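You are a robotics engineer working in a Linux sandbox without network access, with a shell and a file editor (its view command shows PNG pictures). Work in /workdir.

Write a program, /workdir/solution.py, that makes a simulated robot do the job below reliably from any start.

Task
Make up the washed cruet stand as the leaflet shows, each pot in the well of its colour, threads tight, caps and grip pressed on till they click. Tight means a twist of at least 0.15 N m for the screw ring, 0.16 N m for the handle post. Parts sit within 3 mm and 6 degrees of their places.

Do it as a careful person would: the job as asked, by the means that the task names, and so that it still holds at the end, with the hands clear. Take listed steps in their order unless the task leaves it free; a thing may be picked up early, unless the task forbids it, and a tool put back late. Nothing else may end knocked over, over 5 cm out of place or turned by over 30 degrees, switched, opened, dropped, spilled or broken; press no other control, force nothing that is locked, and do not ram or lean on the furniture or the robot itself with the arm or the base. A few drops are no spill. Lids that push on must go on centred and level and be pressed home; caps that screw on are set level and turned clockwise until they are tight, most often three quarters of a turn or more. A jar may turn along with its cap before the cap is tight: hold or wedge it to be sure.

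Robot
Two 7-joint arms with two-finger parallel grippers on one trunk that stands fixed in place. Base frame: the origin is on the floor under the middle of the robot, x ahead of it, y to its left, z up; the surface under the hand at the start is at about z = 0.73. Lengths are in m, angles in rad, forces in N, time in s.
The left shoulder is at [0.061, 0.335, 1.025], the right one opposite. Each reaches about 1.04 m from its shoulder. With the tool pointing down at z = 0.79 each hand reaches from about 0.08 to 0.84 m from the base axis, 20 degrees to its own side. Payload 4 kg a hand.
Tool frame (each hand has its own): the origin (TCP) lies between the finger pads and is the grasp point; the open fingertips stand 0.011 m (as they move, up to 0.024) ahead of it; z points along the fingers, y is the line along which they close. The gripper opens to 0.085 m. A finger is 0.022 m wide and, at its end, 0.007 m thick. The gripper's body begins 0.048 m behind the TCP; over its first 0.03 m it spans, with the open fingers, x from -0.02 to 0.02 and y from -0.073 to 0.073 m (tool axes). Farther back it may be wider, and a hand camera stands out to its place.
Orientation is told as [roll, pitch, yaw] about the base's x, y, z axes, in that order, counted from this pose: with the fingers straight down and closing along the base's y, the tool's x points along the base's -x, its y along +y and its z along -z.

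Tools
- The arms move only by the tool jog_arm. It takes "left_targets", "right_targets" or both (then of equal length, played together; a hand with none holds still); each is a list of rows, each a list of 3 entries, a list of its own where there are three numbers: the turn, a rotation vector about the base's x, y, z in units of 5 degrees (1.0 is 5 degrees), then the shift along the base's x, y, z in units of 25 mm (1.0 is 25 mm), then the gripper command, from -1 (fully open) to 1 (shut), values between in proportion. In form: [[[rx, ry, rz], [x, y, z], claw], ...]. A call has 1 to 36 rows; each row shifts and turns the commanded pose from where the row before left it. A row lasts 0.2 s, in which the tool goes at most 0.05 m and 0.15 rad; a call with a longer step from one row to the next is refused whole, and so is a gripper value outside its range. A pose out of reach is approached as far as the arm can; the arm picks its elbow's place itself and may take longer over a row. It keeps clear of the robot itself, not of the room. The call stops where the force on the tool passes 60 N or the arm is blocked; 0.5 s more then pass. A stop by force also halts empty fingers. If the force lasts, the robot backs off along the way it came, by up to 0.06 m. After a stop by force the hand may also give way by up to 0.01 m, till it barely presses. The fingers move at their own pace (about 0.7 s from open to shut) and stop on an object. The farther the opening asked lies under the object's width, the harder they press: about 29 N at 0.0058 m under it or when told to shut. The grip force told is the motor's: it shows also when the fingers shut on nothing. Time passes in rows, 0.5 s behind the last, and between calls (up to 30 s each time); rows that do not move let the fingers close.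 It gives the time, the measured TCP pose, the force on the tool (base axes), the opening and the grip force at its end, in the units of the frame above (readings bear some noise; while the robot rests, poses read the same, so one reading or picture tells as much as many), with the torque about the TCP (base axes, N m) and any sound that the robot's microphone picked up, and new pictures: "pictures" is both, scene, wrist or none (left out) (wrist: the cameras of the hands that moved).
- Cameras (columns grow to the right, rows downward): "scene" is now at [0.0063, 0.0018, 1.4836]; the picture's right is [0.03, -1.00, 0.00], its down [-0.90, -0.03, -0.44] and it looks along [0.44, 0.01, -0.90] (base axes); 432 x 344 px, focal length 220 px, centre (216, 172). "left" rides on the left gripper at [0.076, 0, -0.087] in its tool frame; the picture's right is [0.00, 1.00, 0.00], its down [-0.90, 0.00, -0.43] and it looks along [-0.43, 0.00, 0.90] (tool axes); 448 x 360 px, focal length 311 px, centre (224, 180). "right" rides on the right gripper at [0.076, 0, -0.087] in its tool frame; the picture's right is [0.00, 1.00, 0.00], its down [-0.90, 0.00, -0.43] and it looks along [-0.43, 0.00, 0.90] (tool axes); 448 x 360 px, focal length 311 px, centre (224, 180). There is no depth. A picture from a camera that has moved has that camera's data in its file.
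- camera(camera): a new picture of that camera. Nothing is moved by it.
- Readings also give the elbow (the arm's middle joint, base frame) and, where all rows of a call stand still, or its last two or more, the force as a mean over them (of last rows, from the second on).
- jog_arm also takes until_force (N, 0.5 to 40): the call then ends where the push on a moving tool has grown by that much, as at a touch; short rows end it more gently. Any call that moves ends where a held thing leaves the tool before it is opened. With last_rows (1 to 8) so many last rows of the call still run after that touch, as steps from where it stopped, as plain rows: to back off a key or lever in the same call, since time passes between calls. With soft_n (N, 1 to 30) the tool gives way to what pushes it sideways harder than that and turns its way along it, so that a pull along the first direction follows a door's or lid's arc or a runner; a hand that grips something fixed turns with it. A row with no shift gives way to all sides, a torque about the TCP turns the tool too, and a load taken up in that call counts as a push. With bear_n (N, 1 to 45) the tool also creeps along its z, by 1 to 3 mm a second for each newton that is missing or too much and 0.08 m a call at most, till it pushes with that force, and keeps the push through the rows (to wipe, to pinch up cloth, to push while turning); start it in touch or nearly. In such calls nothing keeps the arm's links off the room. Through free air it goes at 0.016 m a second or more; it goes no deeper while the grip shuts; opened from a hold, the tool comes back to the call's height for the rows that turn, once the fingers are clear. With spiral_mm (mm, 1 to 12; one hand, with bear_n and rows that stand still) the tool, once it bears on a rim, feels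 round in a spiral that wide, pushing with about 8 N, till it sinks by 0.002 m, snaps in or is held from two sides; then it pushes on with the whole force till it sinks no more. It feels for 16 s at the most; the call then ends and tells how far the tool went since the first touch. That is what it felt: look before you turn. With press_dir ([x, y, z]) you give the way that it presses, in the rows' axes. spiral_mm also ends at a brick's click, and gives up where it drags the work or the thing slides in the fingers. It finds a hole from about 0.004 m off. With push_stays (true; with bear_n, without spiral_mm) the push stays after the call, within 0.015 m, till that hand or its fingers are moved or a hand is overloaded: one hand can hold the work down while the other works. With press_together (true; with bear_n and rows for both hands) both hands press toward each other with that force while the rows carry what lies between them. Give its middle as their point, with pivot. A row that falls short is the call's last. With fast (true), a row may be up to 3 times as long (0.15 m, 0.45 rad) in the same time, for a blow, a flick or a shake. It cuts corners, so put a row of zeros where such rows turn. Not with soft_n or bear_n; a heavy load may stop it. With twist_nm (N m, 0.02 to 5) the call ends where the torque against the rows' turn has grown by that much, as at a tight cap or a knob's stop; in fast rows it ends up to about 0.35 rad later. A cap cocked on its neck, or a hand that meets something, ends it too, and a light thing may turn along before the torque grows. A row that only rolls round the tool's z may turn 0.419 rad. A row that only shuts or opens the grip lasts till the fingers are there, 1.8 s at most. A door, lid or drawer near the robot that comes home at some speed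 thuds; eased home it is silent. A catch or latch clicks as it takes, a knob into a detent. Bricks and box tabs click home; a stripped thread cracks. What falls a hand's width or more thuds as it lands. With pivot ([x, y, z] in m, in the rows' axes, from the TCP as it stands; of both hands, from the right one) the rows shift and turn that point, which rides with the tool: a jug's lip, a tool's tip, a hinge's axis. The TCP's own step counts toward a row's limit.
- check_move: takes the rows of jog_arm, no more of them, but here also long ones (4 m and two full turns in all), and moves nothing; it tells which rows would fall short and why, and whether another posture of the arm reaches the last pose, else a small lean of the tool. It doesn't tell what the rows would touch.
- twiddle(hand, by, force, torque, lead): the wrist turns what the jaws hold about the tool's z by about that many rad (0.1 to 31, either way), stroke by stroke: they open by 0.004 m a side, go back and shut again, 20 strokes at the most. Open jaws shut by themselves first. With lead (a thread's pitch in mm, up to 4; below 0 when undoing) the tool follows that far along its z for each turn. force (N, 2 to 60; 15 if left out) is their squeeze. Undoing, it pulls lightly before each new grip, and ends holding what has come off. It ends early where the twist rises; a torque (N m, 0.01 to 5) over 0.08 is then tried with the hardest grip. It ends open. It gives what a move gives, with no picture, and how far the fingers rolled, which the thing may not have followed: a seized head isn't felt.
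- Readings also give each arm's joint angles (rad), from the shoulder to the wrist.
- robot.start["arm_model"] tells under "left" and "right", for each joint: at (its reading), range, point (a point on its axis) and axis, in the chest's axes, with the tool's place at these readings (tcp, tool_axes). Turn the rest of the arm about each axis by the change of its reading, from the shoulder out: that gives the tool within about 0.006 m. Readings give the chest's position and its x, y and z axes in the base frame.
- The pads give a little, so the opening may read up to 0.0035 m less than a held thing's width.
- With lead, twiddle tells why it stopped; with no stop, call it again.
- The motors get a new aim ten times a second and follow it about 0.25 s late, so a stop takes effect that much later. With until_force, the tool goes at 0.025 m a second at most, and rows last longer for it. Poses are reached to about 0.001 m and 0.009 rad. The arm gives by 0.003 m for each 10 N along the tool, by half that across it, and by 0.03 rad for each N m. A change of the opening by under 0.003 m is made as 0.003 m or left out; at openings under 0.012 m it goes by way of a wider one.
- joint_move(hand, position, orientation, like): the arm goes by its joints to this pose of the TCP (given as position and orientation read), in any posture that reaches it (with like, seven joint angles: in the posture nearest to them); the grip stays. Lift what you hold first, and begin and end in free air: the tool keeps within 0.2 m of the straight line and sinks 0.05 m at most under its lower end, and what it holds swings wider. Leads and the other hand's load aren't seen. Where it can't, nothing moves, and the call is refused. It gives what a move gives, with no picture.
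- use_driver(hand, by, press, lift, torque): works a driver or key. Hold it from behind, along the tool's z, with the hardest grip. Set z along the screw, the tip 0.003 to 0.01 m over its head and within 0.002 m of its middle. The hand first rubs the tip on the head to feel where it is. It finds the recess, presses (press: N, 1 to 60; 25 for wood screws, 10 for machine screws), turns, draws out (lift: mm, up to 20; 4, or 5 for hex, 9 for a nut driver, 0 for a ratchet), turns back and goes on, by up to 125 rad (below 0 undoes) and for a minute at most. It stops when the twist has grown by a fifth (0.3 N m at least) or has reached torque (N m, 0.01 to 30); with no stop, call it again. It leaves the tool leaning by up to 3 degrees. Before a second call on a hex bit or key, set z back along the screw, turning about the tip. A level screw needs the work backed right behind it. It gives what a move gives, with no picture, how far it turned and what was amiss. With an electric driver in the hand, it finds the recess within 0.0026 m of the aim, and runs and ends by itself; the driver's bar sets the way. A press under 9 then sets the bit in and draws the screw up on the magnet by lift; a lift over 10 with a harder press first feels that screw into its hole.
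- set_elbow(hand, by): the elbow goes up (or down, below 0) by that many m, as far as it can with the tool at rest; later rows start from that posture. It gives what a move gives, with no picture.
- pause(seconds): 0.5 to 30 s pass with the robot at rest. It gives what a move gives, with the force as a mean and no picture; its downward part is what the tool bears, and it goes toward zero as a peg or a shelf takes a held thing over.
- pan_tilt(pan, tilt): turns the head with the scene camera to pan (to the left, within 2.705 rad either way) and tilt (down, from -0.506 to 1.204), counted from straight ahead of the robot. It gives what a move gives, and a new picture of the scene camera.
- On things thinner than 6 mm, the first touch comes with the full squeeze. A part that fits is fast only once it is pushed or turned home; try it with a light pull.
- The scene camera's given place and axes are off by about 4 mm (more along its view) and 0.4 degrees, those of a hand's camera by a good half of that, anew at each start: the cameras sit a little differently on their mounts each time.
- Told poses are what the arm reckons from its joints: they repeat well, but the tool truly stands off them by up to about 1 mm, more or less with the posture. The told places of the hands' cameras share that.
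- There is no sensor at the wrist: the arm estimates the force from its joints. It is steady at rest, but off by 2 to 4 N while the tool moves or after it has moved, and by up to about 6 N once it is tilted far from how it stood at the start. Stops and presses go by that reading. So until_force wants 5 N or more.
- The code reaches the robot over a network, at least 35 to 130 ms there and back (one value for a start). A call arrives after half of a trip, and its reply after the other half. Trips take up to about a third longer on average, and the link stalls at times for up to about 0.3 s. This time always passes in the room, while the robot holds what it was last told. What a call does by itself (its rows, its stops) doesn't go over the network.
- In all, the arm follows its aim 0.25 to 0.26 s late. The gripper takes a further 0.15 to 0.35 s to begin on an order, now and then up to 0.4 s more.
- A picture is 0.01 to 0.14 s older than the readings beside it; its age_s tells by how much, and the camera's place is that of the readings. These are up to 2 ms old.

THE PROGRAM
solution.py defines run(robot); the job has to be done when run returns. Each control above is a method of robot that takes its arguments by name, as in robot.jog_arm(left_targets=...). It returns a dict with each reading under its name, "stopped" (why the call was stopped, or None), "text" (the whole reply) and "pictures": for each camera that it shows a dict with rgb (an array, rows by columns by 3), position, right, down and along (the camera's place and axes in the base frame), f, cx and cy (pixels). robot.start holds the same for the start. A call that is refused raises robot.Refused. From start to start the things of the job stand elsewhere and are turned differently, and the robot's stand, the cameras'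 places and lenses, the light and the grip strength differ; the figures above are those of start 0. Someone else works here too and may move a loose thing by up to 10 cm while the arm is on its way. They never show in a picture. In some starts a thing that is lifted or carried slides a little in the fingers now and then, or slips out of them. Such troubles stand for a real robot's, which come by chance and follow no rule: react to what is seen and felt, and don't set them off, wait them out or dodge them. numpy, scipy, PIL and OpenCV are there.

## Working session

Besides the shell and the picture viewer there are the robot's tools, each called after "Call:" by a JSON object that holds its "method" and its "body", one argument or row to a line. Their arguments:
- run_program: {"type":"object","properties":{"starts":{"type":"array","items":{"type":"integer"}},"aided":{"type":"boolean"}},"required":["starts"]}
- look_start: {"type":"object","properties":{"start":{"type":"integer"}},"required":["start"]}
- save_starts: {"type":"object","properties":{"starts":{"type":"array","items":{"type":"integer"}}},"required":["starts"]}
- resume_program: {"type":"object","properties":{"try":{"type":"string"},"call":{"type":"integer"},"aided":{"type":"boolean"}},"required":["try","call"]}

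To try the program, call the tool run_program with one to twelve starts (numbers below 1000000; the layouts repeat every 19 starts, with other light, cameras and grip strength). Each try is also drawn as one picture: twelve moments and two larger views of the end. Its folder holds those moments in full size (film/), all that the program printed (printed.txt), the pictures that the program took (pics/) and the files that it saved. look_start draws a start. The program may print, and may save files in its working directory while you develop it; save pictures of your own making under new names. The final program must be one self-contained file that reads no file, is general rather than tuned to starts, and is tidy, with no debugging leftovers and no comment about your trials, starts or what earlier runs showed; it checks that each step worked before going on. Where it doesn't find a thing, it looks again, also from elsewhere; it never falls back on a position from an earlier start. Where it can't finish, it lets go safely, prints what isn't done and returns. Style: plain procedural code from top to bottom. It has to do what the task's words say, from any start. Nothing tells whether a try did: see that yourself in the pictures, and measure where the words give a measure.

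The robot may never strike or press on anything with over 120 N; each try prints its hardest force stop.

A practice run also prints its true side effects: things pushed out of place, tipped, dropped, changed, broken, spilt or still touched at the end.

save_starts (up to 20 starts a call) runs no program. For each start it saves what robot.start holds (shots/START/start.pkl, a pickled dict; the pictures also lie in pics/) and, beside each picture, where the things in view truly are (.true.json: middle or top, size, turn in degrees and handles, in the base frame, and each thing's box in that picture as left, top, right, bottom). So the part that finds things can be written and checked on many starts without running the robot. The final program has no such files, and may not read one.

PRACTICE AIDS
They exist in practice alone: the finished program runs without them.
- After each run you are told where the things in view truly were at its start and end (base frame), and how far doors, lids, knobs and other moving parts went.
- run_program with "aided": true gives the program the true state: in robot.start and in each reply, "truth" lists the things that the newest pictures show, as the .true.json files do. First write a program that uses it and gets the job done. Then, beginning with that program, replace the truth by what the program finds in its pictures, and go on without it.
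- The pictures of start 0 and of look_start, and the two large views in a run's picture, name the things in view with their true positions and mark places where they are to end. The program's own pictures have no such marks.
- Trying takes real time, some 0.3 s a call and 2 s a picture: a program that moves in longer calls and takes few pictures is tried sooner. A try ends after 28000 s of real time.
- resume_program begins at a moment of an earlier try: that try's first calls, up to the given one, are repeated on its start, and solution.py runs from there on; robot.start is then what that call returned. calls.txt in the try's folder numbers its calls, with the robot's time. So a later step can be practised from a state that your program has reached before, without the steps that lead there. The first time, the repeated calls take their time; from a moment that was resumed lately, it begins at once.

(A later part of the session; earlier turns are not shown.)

```bash
cd /workdir && wc -l dev/src/*.py dev/*.py
```

```text
    87 dev/src/10_shapes.py
   137 dev/src/20_arm.py
   108 dev/src/30_clear.py
   154 dev/src/40_motion.py
   228 dev/src/50_edges.py
   103 dev/src/55_find.py
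   269 dev/src/57_parts.py
   158 dev/src/60_look.py
   140 dev/src/70_plan.py
   339 dev/src/80_work.py
    12 dev/base.py
     5 dev/build.py
    31 dev/col1.py
     5 dev/data.py
    20 dev/dbg.py
    66 dev/exp1.py
    23 dev/exp2.py
    14 dev/exp3.py
    28 dev/exp4.py
     9 dev/exp5.py
    39 dev/expbase.py
    23 dev/kin.py
    17 dev/kin0.py
    12 dev/leaf.py
    38 dev/lib.py
    10 dev/lst.py
    16 dev/lst2.py
    33 dev/mkviews.py
    69 dev/mock.py
    12 dev/mont.py
    21 dev/rect.py
    11 dev/rect2.py
    15 dev/survey_collect.py
    11 dev/t_cal.py
    17 dev/t_det.py
     7 dev/t_furn.py
    20 dev/t_prof.py
    43 dev/t_prof2.py
    13 dev/t_reach.py
    12 dev/t_seed.py
    13 dev/t_seed2.py
    12 dev/tray0.py
    50 dev/tray1.py
    56 dev/vis0.py
    49 dev/xl.py
  2555 total
```

```bash
cd /workdir && cat dev/src/10_shapes.py dev/src/20_arm.py dev/src/30_clear.py
```

```text
"""Makes up the cruet stand as its leaflet shows, finding every part with the cameras."""
from functools import lru_cache
from itertools import product

import cv2
import numpy as np
from scipy.spatial.transform import Rotation

# ---------------------------------------------------------------------------------------------
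# The kit. Every part is round: it is given by its profile, (radius, height) in mm.
# ---------------------------------------------------------------------------------------------

PROFILES = {
    'post': [(0, 0), (14.5, 0), (14.5, 18), (7.5, 18), (7.5, 135), (4, 135), (4, 147), (0, 147)],
    'cruet': [(0, 0), (23.5, 0), (24, 2), (24, 54), (23.3, 59), (21.6, 64), (18.8, 68.5),
              (13, 74), (13, 90), (9, 90), (9, 60), (0, 60)],
    'shaker': [(0, 0), (19.5, 0), (20, 2), (20, 45.5), (19, 48.5), (16, 51), (16, 66), (12.1, 66),
               (12.1, 3), (0, 3)],
    'chilli pot': [(0, 0), (25.8, 0), (25.8, 44), (23, 44), (23, 3), (0, 3)],
    'toothpick pot': [(0, 0), (17, 0), (17, 50), (14.7, 50), (14.7, 60), (11.9, 60), (11.9, 3),
                      (0, 3)],
    'liner': [(0, 0), (21.6, 0), (21.6, 52), (19, 52), (19, 3), (0, 3)],
    'pourer': [(0, 0), (8.3, 0), (8.3, 9), (13, 9), (13, 17), (4.5, 17), (3.2, 32), (0, 32)],
    'sifter': [(0, 0), (12, 0), (12, 7), (15.5, 7), (15.5, 15), (0, 15)],
    'ring': [(11.2, 17), (17, 17), (17, 0), (20.5, 0), (20.5, 19.2), (11.2, 19.2), (11.2, 17)],
    'dust cap': [(0, 35), (14, 35), (14, 0), (17, 0), (17, 35.8), (15.5, 38), (0, 38)],
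    'grip': [(0, 0), (10.7, 0), (10.7, 12), (17, 18.5), (17, 31), (11, 37), (0, 37)],
    'lid': [(0, 0), (18, 0), (18, 7.5), (24, 7.5), (24, 9.5), (22, 12.2), (6, 12.2), (6, 16.5),
            (8, 21), (8, 27), (6.5, 28), (0, 28)],
    'cap': [(0, 12), (15.5, 12), (15.5, 0), (18.3, 0), (18.3, 12.3), (16.6, 15), (0, 15)],
}
WELLS = {'brown': 24, 'green': 24, 'white': 20, 'blue': 20, 'yellow': 17, 'red': 26}
PROFILES.update({spot: [(r + 4.4, 16), (r + 4.4, 30), (r + 2.6, 30), (r + 0.8, 26.5), (r + 0.8, 18),
                        (0, 18)] for spot, r in WELLS.items()},
                stud=[(3, 16), (3, 34), (0, 34)])
HEIGHT = {shape: max(z for _, z in p) / 1000 for shape, p in PROFILES.items()}
RADIUS = {shape: max(r for r, _ in p) / 1000 for shape, p in PROFILES.items()}

# How a standing part is held: the fingertips' height over its foot, and its width there (m).
GRASP = {
    'post': (0.105, 0.015), 'cruet': (0.044, 0.048), 'shaker': (0.032, 0.040),
    'chilli pot': (0.026, 0.052), 'toothpick pot': (0.032, 0.034), 'liner': (0.0425, 0.044),
    'pourer': (0.010, 0.026), 'sifter': (0.008, 0.031), 'ring': (0.005, 0.041),
    'dust cap': (0.016, 0.034), 'grip': (0.015, 0.034), 'lid': (0.016, 0.016),
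    'cap': (0.004, 0.0365),
}

# The tray in its own frame (m): x along it, y toward the row of the stud, z up from its foot.
TRAY_HALF = np.array([0.145, 0.080])
TRAY_TOP, WELL_RIM, STUD_TOP = 0.016, 0.030, 0.034
SPOTS = {'stud': (0.0, 0.040), 'brown': (-0.085, 0.040), 'green': (0.085, 0.040),
         'white': (-0.108, -0.040), 'blue': (-0.038, -0.040), 'yellow': (0.030, -0.040),
         'red': (0.104, -0.040)}

TABLE_Z, BOARD_Z = 0.730, 0.738
BOARD_HALF = np.array([0.175, 0.460])
# The leaflet's face, from the middle of its lower edge: half its width, how far it leans back.
LEAFLET_HALF, LEAFLET_LEAN, LEAFLET_HEIGHT = 0.210, 0.145, 0.265

# Colours against the board's: mean and spread of log red/green, blue/green and brightness.
COLOURS = {
    'red': ((0.95, 0.13, -0.90), (0.30, 0.15, 0.50)),
    'yellow': ((0.11, -0.72, -0.50), (0.08, 0.22, 0.40)),
    'green': ((-0.40, -0.12, -0.75), (0.09, 0.12, 0.40)),
    'blue': ((-0.35, 0.64, -0.95), (0.10, 0.13, 0.35)),
    'brown': ((0.22, -0.02, -1.10), (0.09, 0.11, 0.35)),
    'black': ((-0.08, 0.18, -1.20), (0.08, 0.13, 0.35)),
    'white': ((-0.08, 0.16, -0.20), (0.08, 0.12, 0.30)),
    'steel': ((-0.09, 0.17, -0.35), (0.09, 0.15, 0.50)),
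}

# The leaflet's steps in their order: shape, colour, spot on the tray, and the height of the
# part's foot over the board once it is home.
STEPS = [
    ('post', 'steel', 'stud', 0.018),
    ('cruet', 'green', 'green', 0.018), ('cruet', 'brown', 'brown', 0.018),
    ('shaker', 'blue', 'blue', 0.018), ('shaker', 'white', 'white', 0.018),
    ('chilli pot', 'red', 'red', 0.018), ('toothpick pot', 'yellow', 'yellow', 0.018),
    ('liner', 'steel', 'red', 0.023),
    ('pourer', 'steel', 'green', 0.098), ('pourer', 'steel', 'brown', 0.098),
    ('sifter', 'steel', 'blue', 0.077), ('sifter', 'steel', 'white', 0.077),
    ('ring', 'black', 'blue', 0.075), ('ring', 'black', 'white', 0.075),
    ('dust cap', 'red', 'green', 0.098), ('dust cap', 'red', 'brown', 0.098),
    ('grip', 'brown', 'stud', 0.153), ('lid', 'red', 'red', 0.068),
    ('cap', 'yellow', 'yellow', 0.068),
]


# ---------------------------------------------------------------------------------------------
# Geometry and the arms' kinematics
# ---------------------------------------------------------------------------------------------

HANDS = ('left', 'right')
UP = np.array([0.0, 0.0, 1.0])
TOOL_DOWN = np.diag([-1.0, 1.0, -1.0])
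LENS = np.array([0.076, 0.0, -0.087])
LENS_ALONG = np.array([-0.4308, 0.0, 0.9024])
FULL_OPEN = 0.085
GIVE = 0.0006  # how much deeper than the tool its aim lies, for each newton that it presses with


class Trouble(Exception):
    """A step did not go as it should."""


class Thing:
    """A plain record."""

    def __init__(self, **fields):
        vars(self).update(fields)


def copy_of(thing, **changes):
    return Thing(**{**vars(thing), **changes})


def distance(a, b):
    return np.linalg.norm(a - b)


def unit(v):
    return v / (np.linalg.norm(v, axis=-1, keepdims=True) + 1e-12)


def wrap(angle):
    return (angle + np.pi) % (2 * np.pi) - np.pi


def angle_between(a, b):
    return np.arccos(np.clip(a @ b, -1, 1))


def turn_z(angle):
    c, s = np.cos(angle), np.sin(angle)
    return np.array([[c, -s, 0], [s, c, 0], [0, 0, 1]])


def turn_y(angle):
    c, s = np.cos(angle), np.sin(angle)
    return np.array([[c, 0, s], [0, 1, 0], [-s, 0, c]])


def turn(vector):
    return Rotation.from_rotvec(vector).as_matrix()


def turn_vector(R):
    return Rotation.from_matrix(R).as_rotvec()


def turn_onto(a, b):
    """The least turn that takes direction a to direction b."""
    return turn(unit(np.cross(a, b)) * angle_between(a, b))


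def tool_axes(yaw, lean=0.0):
    """Axes of a tool that points down; a lean above 0 raises its camera."""
    return turn_z(yaw) @ turn_y(lean) @ TOOL_DOWN


def read_arm(model, chest):
    """Shoulder, link lengths and joint senses, from the arm's model turned to its zero posture."""
    R, t, points, axes = np.eye(3), np.zeros(3), [], []
    for axis, point, at in zip(model['axis'], model['point'], model['at']):
        axes.append(R @ unit(np.array(axis)))
        points.append(R @ point + t)
        Q = turn(-at * axes[-1])
        R, t = Q @ R, Q @ (t - points[-1]) + points[-1]
    heights = [points[1][2], points[3][2], points[5][2], (R @ model['tcp'] + t)[2]]
    return Thing(shoulder=points[1] + chest, links=np.diff(heights),
                           senses=np.sign(np.sum(axes, axis=1)),
                           limits=np.array(model['range'])[:, 1])


def posture(arm, p, R, swivel=0.0):
    """Joint angles for a tool pose with the elbow up (or swung aside), or None."""
    upper, fore, hand = arm.links
    wrist = p - hand * R[:, 2] - arm.shoulder
    cos_elbow = (wrist @ wrist - upper ** 2 - fore ** 2) / (2 * upper * fore)
    if abs(cos_elbow) > 0.999:
        return None
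    elbow = np.arccos(cos_elbow)
    line = unit(wrist)
    above = unit(UP - line * line[2])
    rise = np.arctan2(fore * np.sin(elbow), upper + fore * cos_elbow)
    e = line * np.cos(rise) + np.sin(rise) * (above * np.cos(swivel)
                                              + np.cross(line, above) * np.sin(swivel))
    q1, q2 = np.arctan2(e[1], e[0]), np.arccos(np.clip(e[2], -1, 1))
    if e[:2] @ wrist[:2] < 0:
        q1, q2 = wrap(q1 + np.pi), -q2
    A = turn_z(q1) @ turn_y(q2)
    f = A.T @ (wrist - upper * e)
    q3 = np.arctan2(f[1], f[0])
    M = (A @ turn_z(q3) @ turn_y(elbow)).T @ R @ turn_z(np.pi)
    q5, q6 = np.arctan2(M[1, 2], M[0, 2]), np.arccos(np.clip(M[2, 2], -1, 1))
    q7 = np.arctan2(M[2, 1], -M[2, 0])
    if abs(q5) > np.pi / 2:
        q5, q6, q7 = wrap(q5 + np.pi), -q6, wrap(q7 + np.pi)
    return np.array([q1, q2, q3, elbow, q5, q6, q7]) * arm.senses


def strain(arm, p, R):
    """How awkward a pose is for an arm: 0 is at ease, inf is out of its reach."""
    q = posture(arm, p, R)
    if q is None:
        return np.inf
    spare = arm.limits - np.abs(q)
    if spare[3] < 0.03 or q[3] < 0.3 or min(spare[1], spare[5]) < 0.1 or spare[6] < 0.3:
        return np.inf
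    near_limit = np.maximum(0, 1 - np.array([spare[3] / 0.2, q[3] / 0.7, spare[5] / 0.3, spare[6]]))
    return near_limit.sum() + 0.5 * abs(q[4]) + 2 * max(0.0, 1 - abs(q[5]) / 0.3)



def bearing(arm, p):
    """The direction from an arm's shoulder to a point, seen from above."""
    return np.arctan2(p[1] - arm.shoulder[1], p[0] - arm.shoulder[0])


def within_reach(arm, p, R):
    """The point itself, or the nearest one on its level that the arm can stretch to."""
    wrist = p - arm.links[2] * R[:, 2] - arm.shoulder
    most = np.sqrt(max(0.0, (0.99 * arm.links[:2].sum()) ** 2 - wrist[2] ** 2))
    return p - np.r_[unit(wrist[:2]) * max(0.0, np.hypot(*wrist[:2]) - most), 0]

# ---------------------------------------------------------------------------------------------
# Room for the hand
# ---------------------------------------------------------------------------------------------

def tip_reach(opening):
    """How far the fingertips stand ahead of the TCP."""
    return np.sqrt(0.0572 ** 2 - (opening / 2 - 0.0062) ** 2) - 0.0334


@lru_cache(maxsize=None)
def hand_points(opening_mm):
    """Points on the skin of the fingers, the gripper, the camera and the wrist (tool frame)."""
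    half, tip = opening_mm / 2, 1000 * tip_reach(opening_mm / 1000)
    edge = np.array([(half, tip, 11), (half + 7, tip, 11), (half + 14, tip - 8, 11),
                     (half + 15, tip - 36, 11), (half + 28, tip - 41, 17),
                     (half + 33, tip - 50, 19), (63 + half / 4, -68 - half / 2, 19),
                     (38, -100, 20)])
    points = []
    for a, b in zip(edge, edge[1:]):
        for y, z, x in np.linspace(a, b, int(np.hypot(*(b - a)[:2]) / 8) + 2)[:-1]:
            points += [(sx * x, sy * y, z) for sx in (-1, -0.5, 0, 0.5, 1) for sy in (-1, 1)]
    points += [(x, y, z) for x in (-20, 0, 20) for y in range(-36, 37, 12) for z in (-46, -68, -90)]
    points += [(r * np.cos(a), r * np.sin(a), z) for a in np.arange(16) * np.pi / 8
               for r, z in ((38, -102), (38, -125), (39, -150), (41, -180), (45, -215),
                            (48, -250), (50, -290), (50, -330))]
    points += [(x, y, z) for y in (-20, -7, 7, 20)
               for x, z in ((65, -95), (77, -89), (88, -85), (93, -96), (98, -107), (76, -116),
                            (52, -110), (-55, -87), (-55, -107), (-55, -127))]
    return np.array(points) / 1000


@lru_cache(maxsize=None)
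def drums(shape):
    """A part's bulk as a stack of (radius, bottom, top)."""
    p = np.array(PROFILES[shape]) / 1000
    return [(max(a[0], b[0]), a[1], b[1]) for a, b in zip(p, p[1:]) if b[1] > a[1]]


def gap(outward):
    """Distance to a convex body, from how far a point lies outside each pair of its faces."""
    outward = np.array(outward)
    return np.linalg.norm(np.maximum(outward, 0), axis=0) + np.minimum(outward.max(axis=0), 0)


def part_gap(part, points):
    d = points - part.foot
    along = d @ part.axis
    across = np.linalg.norm(d - along[:, None] * part.axis, axis=1)
    return np.min([gap([across - r, np.maximum(lo - along, along - hi)])
                   for r, lo, hi in drums(part.shape)], axis=0)


def slab_gap(slab, half, top, points):
    """Distance to a block that stands on the table, given its place and yaw."""
    local = np.abs((points - slab.foot) @ turn_z(slab.yaw))[:, :2] - half
    return gap([local[:, 0], local[:, 1], points[:, 2] - top])


def leaflet_gap(leaflet, points):
    """The leaflet leans back from its lower edge; the space behind it is kept free."""
    local = (points - leaflet.foot) @ turn_z(leaflet.yaw)
    before = local @ unit(np.array([-LEAFLET_HEIGHT, 0, LEAFLET_LEAN]))
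    return gap([before, np.abs(local[:, 1]) - LEAFLET_HALF, local[:, 2] - LEAFLET_HEIGHT])


def ground_gap(job, points):
    return np.minimum(points[:, 2] - TABLE_Z, slab_gap(job.board, BOARD_HALF, BOARD_Z, points))


def on_tray(tray, spot, height=0.0):
    return tray.foot + turn_z(tray.yaw) @ np.array([*SPOTS[spot], height])


def wells_of(tray):
    return [Thing(shape=spot, foot=on_tray(tray, spot), axis=UP) for spot in SPOTS]


def located(job, but=()):
    """The parts whose places on the table or the tray are known."""
    return [part for part in job.parts if part.foot is not None and part not in but]


def room(job, points, but=()):
    """The least distance from the points to the tray, the leaflet and the parts."""
    least = min(slab_gap(job.tray, TRAY_HALF, BOARD_Z + TRAY_TOP, points).min(),
                leaflet_gap(job.leaflet, points).min() - 0.012)
    for part in located(job, but) + wells_of(job.tray):
        near = points[((points - part.foot) ** 2).sum(axis=1) < (HEIGHT[part.shape] + 0.06) ** 2]
        if len(near):
            least = min(least, part_gap(part, near).min())
    return least


def hand_at(p, R, opening):
    return p + hand_points(int(round(opening * 1000))) @ R.T


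def part_points(shape, foot, axis):
    """Points on a part's skin."""
    ring = np.array([(np.cos(a), np.sin(a), 0) for a in np.arange(12) * np.pi / 6])
    local = [r * ring + z * UP for r, lo, hi in drums(shape)
             for z in np.linspace(lo, hi, int((hi - lo) / 0.015) + 2)]
    return foot + np.vstack(local) @ turn_onto(UP, unit(axis + [1e-6, 0, 0])).T


def skin(part):
    return part_points(part.shape, part.foot, part.axis)
```

```bash
cd /workdir && cat dev/src/40_motion.py dev/src/50_edges.py
```

```text
# ---------------------------------------------------------------------------------------------
# Moving. A way is a list of tool poses, a row apart; a number in it sets the fingers' opening.
# ---------------------------------------------------------------------------------------------

def ask(job, tool, **arguments):
    reply = getattr(job.robot, tool)(**arguments)
    if 'left_position' in reply:
        job.now = reply
    job.snapped |= 'snap' in reply['text']
    return reply


def pose(job, hand):
    """The measured pose of a tool."""
    R = Rotation.from_euler('xyz', job.now[hand + '_orientation']).as_matrix() @ TOOL_DOWN
    return np.array(job.now[hand + '_position']), R


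def opening_of(job, hand):
    return job.now[hand + '_gripper_width']


def straight(start, p, R=None, step=0.043):
    """The straight way from one pose to another."""
    shift = p - start[0]
    spin = np.zeros(3) if R is None else turn_vector(R @ start[1].T)
    n = int(max(1, np.ceil(np.linalg.norm(shift) / step), np.ceil(np.linalg.norm(spin) / 0.14)))
    return [(start[0] + shift * k / n, turn(spin * k / n) @ start[1]) for k in range(1, n + 1)]


def swung(start, centre, angle, step=0.14):
    """The way on which a pose swings about the upright through a point."""
    n = int(abs(angle) / step) + 1
    return [(centre + turn_z(a) @ (start[0] - centre), turn_z(a) @ start[1])
            for a in angle * np.arange(1, n + 1) / n]


def follow_aim(job, hand, goal, reply, force):
    """Keeps the program's idea of the commanded pose in step with the robot's."""
    p, R = pose(job, hand)
    off, spin = p - goal[0], turn_vector(R @ goal[1].T)
    if hand + ' hand out of reach' in reply['text'] or np.linalg.norm(spin) > 0.03:
        job.aim[hand] = (p - GIVE * force * UP, R)
    elif force or reply['stopped']:
        job.aim[hand] = (np.r_[goal[0][:2] if np.hypot(*off[:2]) < 0.002 else p[:2],
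                               p[2] - GIVE * force], goal[1])
    else:
        job.aim[hand] = (p - 0.8 * np.clip(off, -0.0005, 0.0005), turn(0.2 * spin) @ goal[1])


def jog(job, hand, way, **options):
    """Takes a tool along a way; ends at the first stop."""
    while True:
        batch, way = way[:36], way[36:]
        rows, (p0, R0) = [], job.aim[hand]
        for item in batch:
            if np.isscalar(item):
                job.claw[hand], item = min(item, FULL_OPEN), (p0, R0)
            p, R = within_reach(job.arms[hand], *item), item[1]
            rows.append([(turn_vector(R @ R0.T) / np.radians(5)).tolist(),
                         ((p - p0) / 0.025).tolist(), float(1 - 2 * job.claw[hand] / FULL_OPEN)])
            p0, R0 = p, R
        wanted = {k: v for k, v in options.items() if k != 'pictures' or not way}
        reply = ask(job, 'jog_arm', **{hand + '_targets': rows}, **wanted)
        follow_aim(job, hand, (p0, R0), reply, options.get('bear_n', 0))
        if reply['stopped'] or not way:
            return reply
        if not np.isscalar(way[0]):
            way = straight(job.aim[hand], *way[0], step=0.048) + way[1:]


def move(job, hand, way, look=False):
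    """Goes a way that should be free; gives the hand's view from its end if that is asked for."""
    reply = jog(job, hand, way + way[-1:] * look, pictures='wrist' if look else 'none')
    if reply['stopped']:
        raise Trouble('the %s hand was stopped: %s' % (hand, reply['stopped']))
    if look:
        view = make_view(reply['pictures'][hand], hand, opening_of(job, hand))
        remount(view, job.mounts[hand])
        return view


def joint_go(job, hand, p, R):
    """Goes by the joints to a pose, into the posture with the elbow up."""
    like = posture(job.arms[hand], p, R)
    reply = ask(job, 'joint_move', hand=hand, position=p.tolist(),
                orientation=Rotation.from_matrix(R @ TOOL_DOWN).as_euler('xyz').tolist(),
                **({} if like is None else {'like': like.tolist()}))
    job.aim[hand] = pose(job, hand) if reply['stopped'] else (p, R)
    if reply['stopped']:
        raise Trouble('the %s hand was stopped: %s' % (hand, reply['stopped']))


def raised(job, hand, p, R):
    """The point over p at which the hand and its load pass over everything on the board."""
    tops = [skin(part)[:, 2].max() for part in located(job)] + [BOARD_Z + HEIGHT['post']]
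    points, load = hand_points(30), job.held[hand]
    if load is not None:
        points = np.vstack([points, part_points(load.shape, load.grip_foot, load.grip_axis)])
    return np.array([p[0], p[1], max(p[2], max(tops) + 0.022 - (points @ R[2]).min())])


def sweep(job, hand, start, goal):
    """The way from start to goal that turns the way round which the wrist's last joint allows."""
    arm = job.arms[hand]
    total = goal[1] @ start[1].T
    yaw = np.arctan2(total[1, 0] - total[0, 1], total[0, 0] + total[1, 1])
    bearings = [bearing(arm, p - arm.links[2] * R[:, 2]) for p, R in (start, goal)]
    last = job.now[hand + '_joint angles'][6] * arm.senses[6]
    yaw += 2 * np.pi * np.round((last - yaw + wrap(bearings[1] - bearings[0])) / (2 * np.pi))
    rest, shift = turn_vector(turn_z(-yaw) @ total), goal[0] - start[0]
    n = int(max(1, np.ceil(np.linalg.norm(shift) / 0.043),
                np.ceil((abs(yaw) + np.linalg.norm(rest)) / 0.145)))
    return [(start[0] + shift * t, turn_z(yaw * t) @ turn(rest * t) @ start[1])
            for t in np.arange(1, n + 1) / n]


def travel(job, hand, p, R, look=False):
    """Up, over everything, and to the cruising height over a point."""
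    arm, (p0, R0) = job.arms[hand], job.aim[hand]
    high0, high1 = raised(job, hand, p0, R0), raised(job, hand, p, R)
    way, goal = straight((p0, R0), high0), within_reach(arm, high1, R)
    if max(R0[2, 2], R[2, 2]) < -0.9:
        view = move(job, hand, way + sweep(job, hand, (high0, R0), (high1, R)), look)
        wanted = posture(arm, goal, R)
        if distance(pose(job, hand)[0], goal) < 0.004 and (
                wanted is None or np.abs(wanted - job.now[hand + '_joint angles']).max() < 0.7):
            return view
        way = [job.aim[hand]]
    move(job, hand, way + straight(way[-1], way[-1][0] + 0.04 * UP))
    joint_go(job, hand, within_reach(arm, high1 + 0.04 * UP, R), R)
    return move(job, hand, straight(job.aim[hand], high1, R), look)


def parking_place(job, hand):
    """Out at a hand's own side, clear of the other hand and of the head's view."""
    return np.array([0.33, np.sign(job.arms[hand].shoulder[1]) * 0.62, 1.03])


def is_parked(job, hand):
    return distance(job.aim[hand][0], parking_place(job, hand)) < 0.02


def park(job, hand):
    if not is_parked(job, hand):
        arm, p = job.arms[hand], parking_place(job, hand)
        last = job.now[hand + '_joint angles'][6] * arm.senses[6]
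        travel(job, hand, p, tool_axes(bearing(arm, p) + np.pi - np.clip(last, -1.5, 1.5)))


def other_hand(hand):
    return HANDS[1 - HANDS.index(hand)]

# ---------------------------------------------------------------------------------------------
# Laying models on pictures. A model's edges are arrays (points, tangents, weights).
# ---------------------------------------------------------------------------------------------

def make_view(picture, camera, opening=None):
    """Prepares a picture: the direction and strength of its edges, and where the fingers are."""
    image = cv2.GaussianBlur(picture['rgb'].astype(np.float32), (0, 0), 0.9)
    gx, gy = cv2.Sobel(image, -1, 1, 0) / 8, cv2.Sobel(image, -1, 0, 1) / 8
    xx, yy, xy = (gx * gx).sum(axis=2), (gy * gy).sum(axis=2), (gx * gy).sum(axis=2)
    free = np.zeros(xx.shape, np.float32)
    free[2:-2, 2:-2] = 1
    centre = np.array([picture['cx'], picture['cy']]) - 0.5
    if opening is not None:
        axes = np.array([(0, 1, 0), (-LENS_ALONG[2], 0, LENS_ALONG[0]), LENS_ALONG])
        for block in finger_blocks(opening):
            q = (block - LENS) @ axes.T
            blot(free, centre + picture['f'] * q[:, :2] / q[:, 2:], 3)
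    energy = xx + yy + 12 + 3 * np.median((xx + yy)[free > 0])
    field = np.dstack([(xx - yy) / energy, 2 * xy / energy, np.ones_like(free)]) * free[..., None]
    told = np.array(picture['position']), np.array([picture[k] for k in ('right', 'down', 'along')])
    across = np.arctan2(2 * xy, xx - yy) / 2
    across, pixels = np.dstack([np.cos(across), np.sin(across)]), np.dstack(np.indices(xx.shape)[::-1])
    crest = (energy > sample(energy, pixels + across)) & (energy >= sample(energy, pixels - across))
    lines = np.dstack([3.4 * field[..., :2] * crest[..., None], free])
    return Thing(camera=camera, image=image, field=field, free=free, told=told,
                           soft=cv2.GaussianBlur(lines, (0, 0), 1.4), eye=told[0], axes=told[1],
                           f=picture['f'], centre=centre, board=None)


def finger_blocks(opening):
    """Corners of the blocks that the fingers fill in their camera's picture (tool frame)."""
    half, tip = opening / 2, tip_reach(opening)
    pad = [(x, half + y, tip - z) for x in (-0.011, 0.011)
           for y, z in ((0, 0), (0.0075, 0), (0.014, 0.009), (0.015, 0.04), (0, 0.038))]
    link = [(x, half + y, tip - z) for x in (-0.018, 0.018)
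            for y, z in ((0.002, 0.04), (0.012, 0.03), (0.035, 0.042), (0.05, 0.065),
                         (-0.002 - half / 4, 0.07))]
    return [np.array(block) * [1, side, 1] for block in (pad, link) for side in (1, -1)]


def blot(mask, pixels, margin):
    """Clears the hull of some pixels, and a margin round it."""
    hull = cv2.convexHull(np.round(np.clip(pixels, -5000, 5000)).astype(np.int32))
    cv2.fillConvexPoly(mask, hull, 0)
    cv2.polylines(mask, [hull], True, 0, 2 * margin)


def remount(view, mount):
    """Corrects a view by its camera's shift and turn on the mount (in the camera's axes)."""
    view.eye = view.told[0] + mount[:3] @ view.told[1]
    view.axes = turn(mount[3:]).T @ view.told[1]


def project(view, points):
    q = (points - view.eye) @ view.axes.T
    return view.centre + view.f * q[..., :2] / np.maximum(q[..., 2:], 0.01)


def sample(image, pixels):
    """An image's values at an array of pixels; 0 outside it."""
    grid = np.asarray(pixels, np.float32).reshape(len(pixels), -1, 2)
    values = cv2.remap(image, grid, None, cv2.INTER_LINEAR)
    return values.reshape(pixels.shape[:-1] + image.shape[2:])


@lru_cache(maxsize=None)
def solid(shape):
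    """A profile filled in at 4 pixels to the mm, a little shrunk."""
    filled = np.zeros((700, 160), np.uint8)
    cv2.fillPoly(filled, [np.round(np.array(PROFILES[shape]) * 4).astype(np.int32) + [0, 8]], 1)
    return cv2.erode(filled, np.ones((3, 3)), borderType=cv2.BORDER_REPLICATE)


@lru_cache(maxsize=None)
def outline(shape, polar, away):
    """A shape's edges in its own frame, as seen from an eye in its x-z plane."""
    profile = np.array(PROFILES[shape], float)
    eye = 1000 * (HEIGHT[shape] / 2 * UP + away * turn_y(polar) @ UP)
    sides = np.diff(profile, axis=0)
    lengths, sides = np.hypot(*sides.T), unit(sides)
    marks = []
    for (r, z), before, after in zip(profile[1:], sides, sides[1:]):
        a = np.linspace(0, 2 * np.pi, max(8, int(np.pi * r)), endpoint=False)
        faces = [dz * (eye[0] * np.cos(a) - r) - dr * (eye[2] - z) > 0
                 for dr, dz in (before, after)]
        rim = (faces[0] != faces[1]) & (before[0] * after[1] > before[1] * after[0])
        crease = faces[0] & faces[1] & (before @ after < 0.8)
        marks += [(r, z, t, -np.sin(t), np.cos(t), 0, w)
                  for t, w in zip(a, rim + 0.6 * crease) if w > 0]
    for (r, z), (dr, dz), length in zip(profile, sides, lengths):
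        if dz > 0.05 and abs(dz * r + dr * (eye[2] - z)) < dz * eye[0]:
            a = np.arccos((dz * r + dr * (eye[2] - z)) / (dz * eye[0]))
            marks += [(r + dr * s, z + dz * s, t, dr * np.cos(t), dr * np.sin(t), dz, 1)
                      for t in (a, -a) for s in np.arange(1, length, 2)]
    marks = np.array(marks)
    r, z, a = marks[:, :3].T
    points, tangents = np.c_[r * np.cos(a), r * np.sin(a), z], marks[:, 3:6]
    sight = unit(eye - points)
    rays = points[:, None] + sight[:, None] * np.arange(1.0, 80, 1.5)[:, None]
    inside = sample(solid(shape), 4 * np.dstack([np.hypot(rays[..., 0], rays[..., 1]),
                                                 rays[..., 2] + 2]))
    weights = marks[:, 6] * np.linalg.norm(np.cross(sight, tangents), axis=1)
    shows = ~inside.any(axis=1)
    return points[shows] / 1000, tangents[shows], weights[shows]


def round_edges(thing, view):
    to_eye = view.eye - thing.foot - thing.axis * HEIGHT[thing.shape] / 2
    x = unit(to_eye - thing.axis * (thing.axis @ to_eye) + 1e-7)
    frame = np.array([x, np.cross(thing.axis, x), thing.axis])
    polar = (np.floor(angle_between(unit(to_eye), thing.axis) / 0.06) + 0.5) * 0.06
    away = 1.5 ** np.round(np.log(np.linalg.norm(to_eye)) / np.log(1.5))
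    points, tangents, weights = outline(thing.shape, min(polar, 3.1), away)
    return thing.foot + points @ frame, tangents @ frame, weights


def joined(edges):
    return tuple(np.concatenate(arrays) for arrays in zip(*edges))


def frame_edges(corners, slab, spacing):
    """The sides of a closed frame, given by its corners about a slab's foot."""
    corners = slab.foot + np.array(corners) @ turn_z(slab.yaw).T
    edges = []
    for a, b in zip(corners, np.roll(corners, -1, axis=0)):
        points = np.linspace(a, b, int(np.linalg.norm(b - a) / spacing) + 2)[1:-1]
        edges.append((points, np.tile(unit(b - a), (len(points), 1)), np.ones(len(points))))
    return joined(edges)


def unhidden(edges, view, things):
    """Those of the edges that none of the things stands in front of."""
    points = edges[0]
    shows = sample(view.free, project(view, points)) > 0.9
    for thing in things:
        start, way = points - thing.foot, view.eye - points
        height, rise = start @ thing.axis, way @ thing.axis + 1e-9
        start, way = start - np.outer(height, thing.axis), way - np.outer(rise, thing.axis)
        nearest = -(start * way).sum(axis=1) / ((way * way).sum(axis=1) + 1e-12)
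        for r, lo, hi in drums(thing.shape):
            ends = np.clip(np.sort([(lo - height) / rise, (hi - height) / rise], axis=0), 0.015, 1)
            passing = start + way * np.clip(nearest, *ends)[:, None]
            shows &= (ends[0] == ends[1]) | ((passing ** 2).sum(axis=1) > (r + 0.001) ** 2)
    return tuple(a[shows] for a in edges)


def normals(view, points, tangents):
    """Pixels of edge points, the edges' normals there, and those in the edge field's terms."""
    pixels = project(view, points)
    t = unit(project(view, points + 1e-4 * tangents) - pixels)
    n = np.c_[t[:, 1], -t[:, 0]]
    return pixels, n, np.c_[n[:, 0] ** 2 - n[:, 1] ** 2, 2 * n[:, 0] * n[:, 1]]


def scan(view, edges, shifts):
    """How well the edges match the picture at each of many shifts."""
    points, tangents, weights = edges
    pattern = np.c_[normals(view, points, tangents)[2], np.full(len(points), -0.25)]
    q = ((points - view.eye) @ view.axes.T).astype(np.float32)
    s = (shifts @ view.axes.T).astype(np.float32)
    scale = np.float32(view.f) / np.maximum(s[:, 2:] + q[:, 2], np.float32(0.01))
    u, v = [(s[:, k:k + 1] + q[:, k]) * scale + np.float32(view.centre[k]) for k in (0, 1)]
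    found = cv2.remap(view.soft, u, v, cv2.INTER_NEAREST).reshape(len(shifts), -1)
    return found @ (pattern * weights[:, None]).astype(np.float32).ravel()


def grid(half_x, half_y, step):
    x, y = [step * np.arange(-int(h / step), int(h / step) + 1) for h in (half_x, half_y)]
    return np.array([(a, b, 0) for a in x for b in y])


def edge_offsets(view, points, tangents, reach):
    """Looks across each edge point for the picture's edge. Gives how many pixels off it lies,
    how clear it is, and how the point's pixel goes across the edge per metre of shift."""
    pixels, n, pattern = normals(view, points, tangents)
    steps = np.arange(-reach - 1, reach + 1.1, 0.5)
    line = pixels[:, None] + n[:, None] * steps[:, None]
    values = sample(view.image, line)
    slope = np.linalg.norm(values[:, 2:] - values[:, :-2], axis=2)
    clear = np.maximum(0, (sample(view.field, line[:, 2:-2])[..., :2] * pattern[:, None]).sum(2))
    a, b, c = slope[:, :-2], slope[:, 1:-1], slope[:, 2:]
    clear *= (b >= a) & (b > c)
    offsets = steps[2:-2] + 0.25 * np.clip((a - c) / np.minimum(a - 2 * b + c, -1e-6), -1, 1)
    best = np.arange(len(points)), np.argmax(
        clear * b ** 0.3 * np.exp(-(steps[2:-2] / reach) ** 2), axis=1)
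    q = (points - view.eye) @ view.axes.T
    pull = np.c_[n, -(n * q[:, :2]).sum(axis=1) / q[:, 2]] @ view.axes * view.f / q[:, 2:]
    return offsets[best], clear[best], pull


def robust_step(rows, offsets, weights, spread, sofar, reach):
    """One step of a fit that keeps near its start by the given spreads and heeds no outliers."""
    step = np.zeros(len(spread))
    for softness in (reach, reach / 2, reach / 3):
        w = weights / (1 + ((offsets - rows @ step) / softness) ** 2) / 2
        step = np.linalg.solve(rows.T @ (rows * w[:, None]) + np.diag(spread ** -2.0),
                               rows.T @ (w * offsets) - sofar / spread ** 2)
    return step


def matched_share(view, pull, matched, weights):
    """The share of edges that are matched, heeding most the direction that is matched worst."""
    n = unit(pull @ view.axes[:2].T)
    by_direction = np.linalg.solve((n.T * weights) @ n + 0.3 * np.eye(2), (n.T * matched) @ n)
    return (matched.sum() / weights.sum() + np.linalg.eigvals(by_direction).real.min()) / 2


def align(sights, pivot, spread, reaches):
    """The shift and the turn about the pivot that lay edges on their pictures; sights are pairs
    of a view and edges. Also gives the share of the edges that is matched, and their weight."""
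    move, spread = np.zeros(6), np.array(spread) + 1e-7
    sights = [(view, edges) for view, edges in sights if len(edges[0]) > 3]
    if not sights:
        return move, 0.0, 0.0
    for reach in reaches + (None,):
        R, found = turn(move[3:]), []
        for view, (points, tangents, weights) in sights:
            arms = (points - pivot) @ R.T
            offsets, clear, pull = edge_offsets(view, pivot + move[:3] + arms, tangents @ R.T,
                                                reach or 2)
            found.append((np.c_[pull, np.cross(arms, pull)], offsets, clear * weights))
        if reach:
            move += robust_step(*joined(found), spread, move, reach)
    totals = np.array([edges[2].sum() for _, edges in sights])
    shares = [matched_share(view, rows[:, :3], clear * np.exp(-(offsets / 1.4) ** 2), edges[2])
              for (view, edges), (rows, offsets, clear) in zip(sights, found)]
    return move, shares @ totals / totals.sum(), totals.sum()
```

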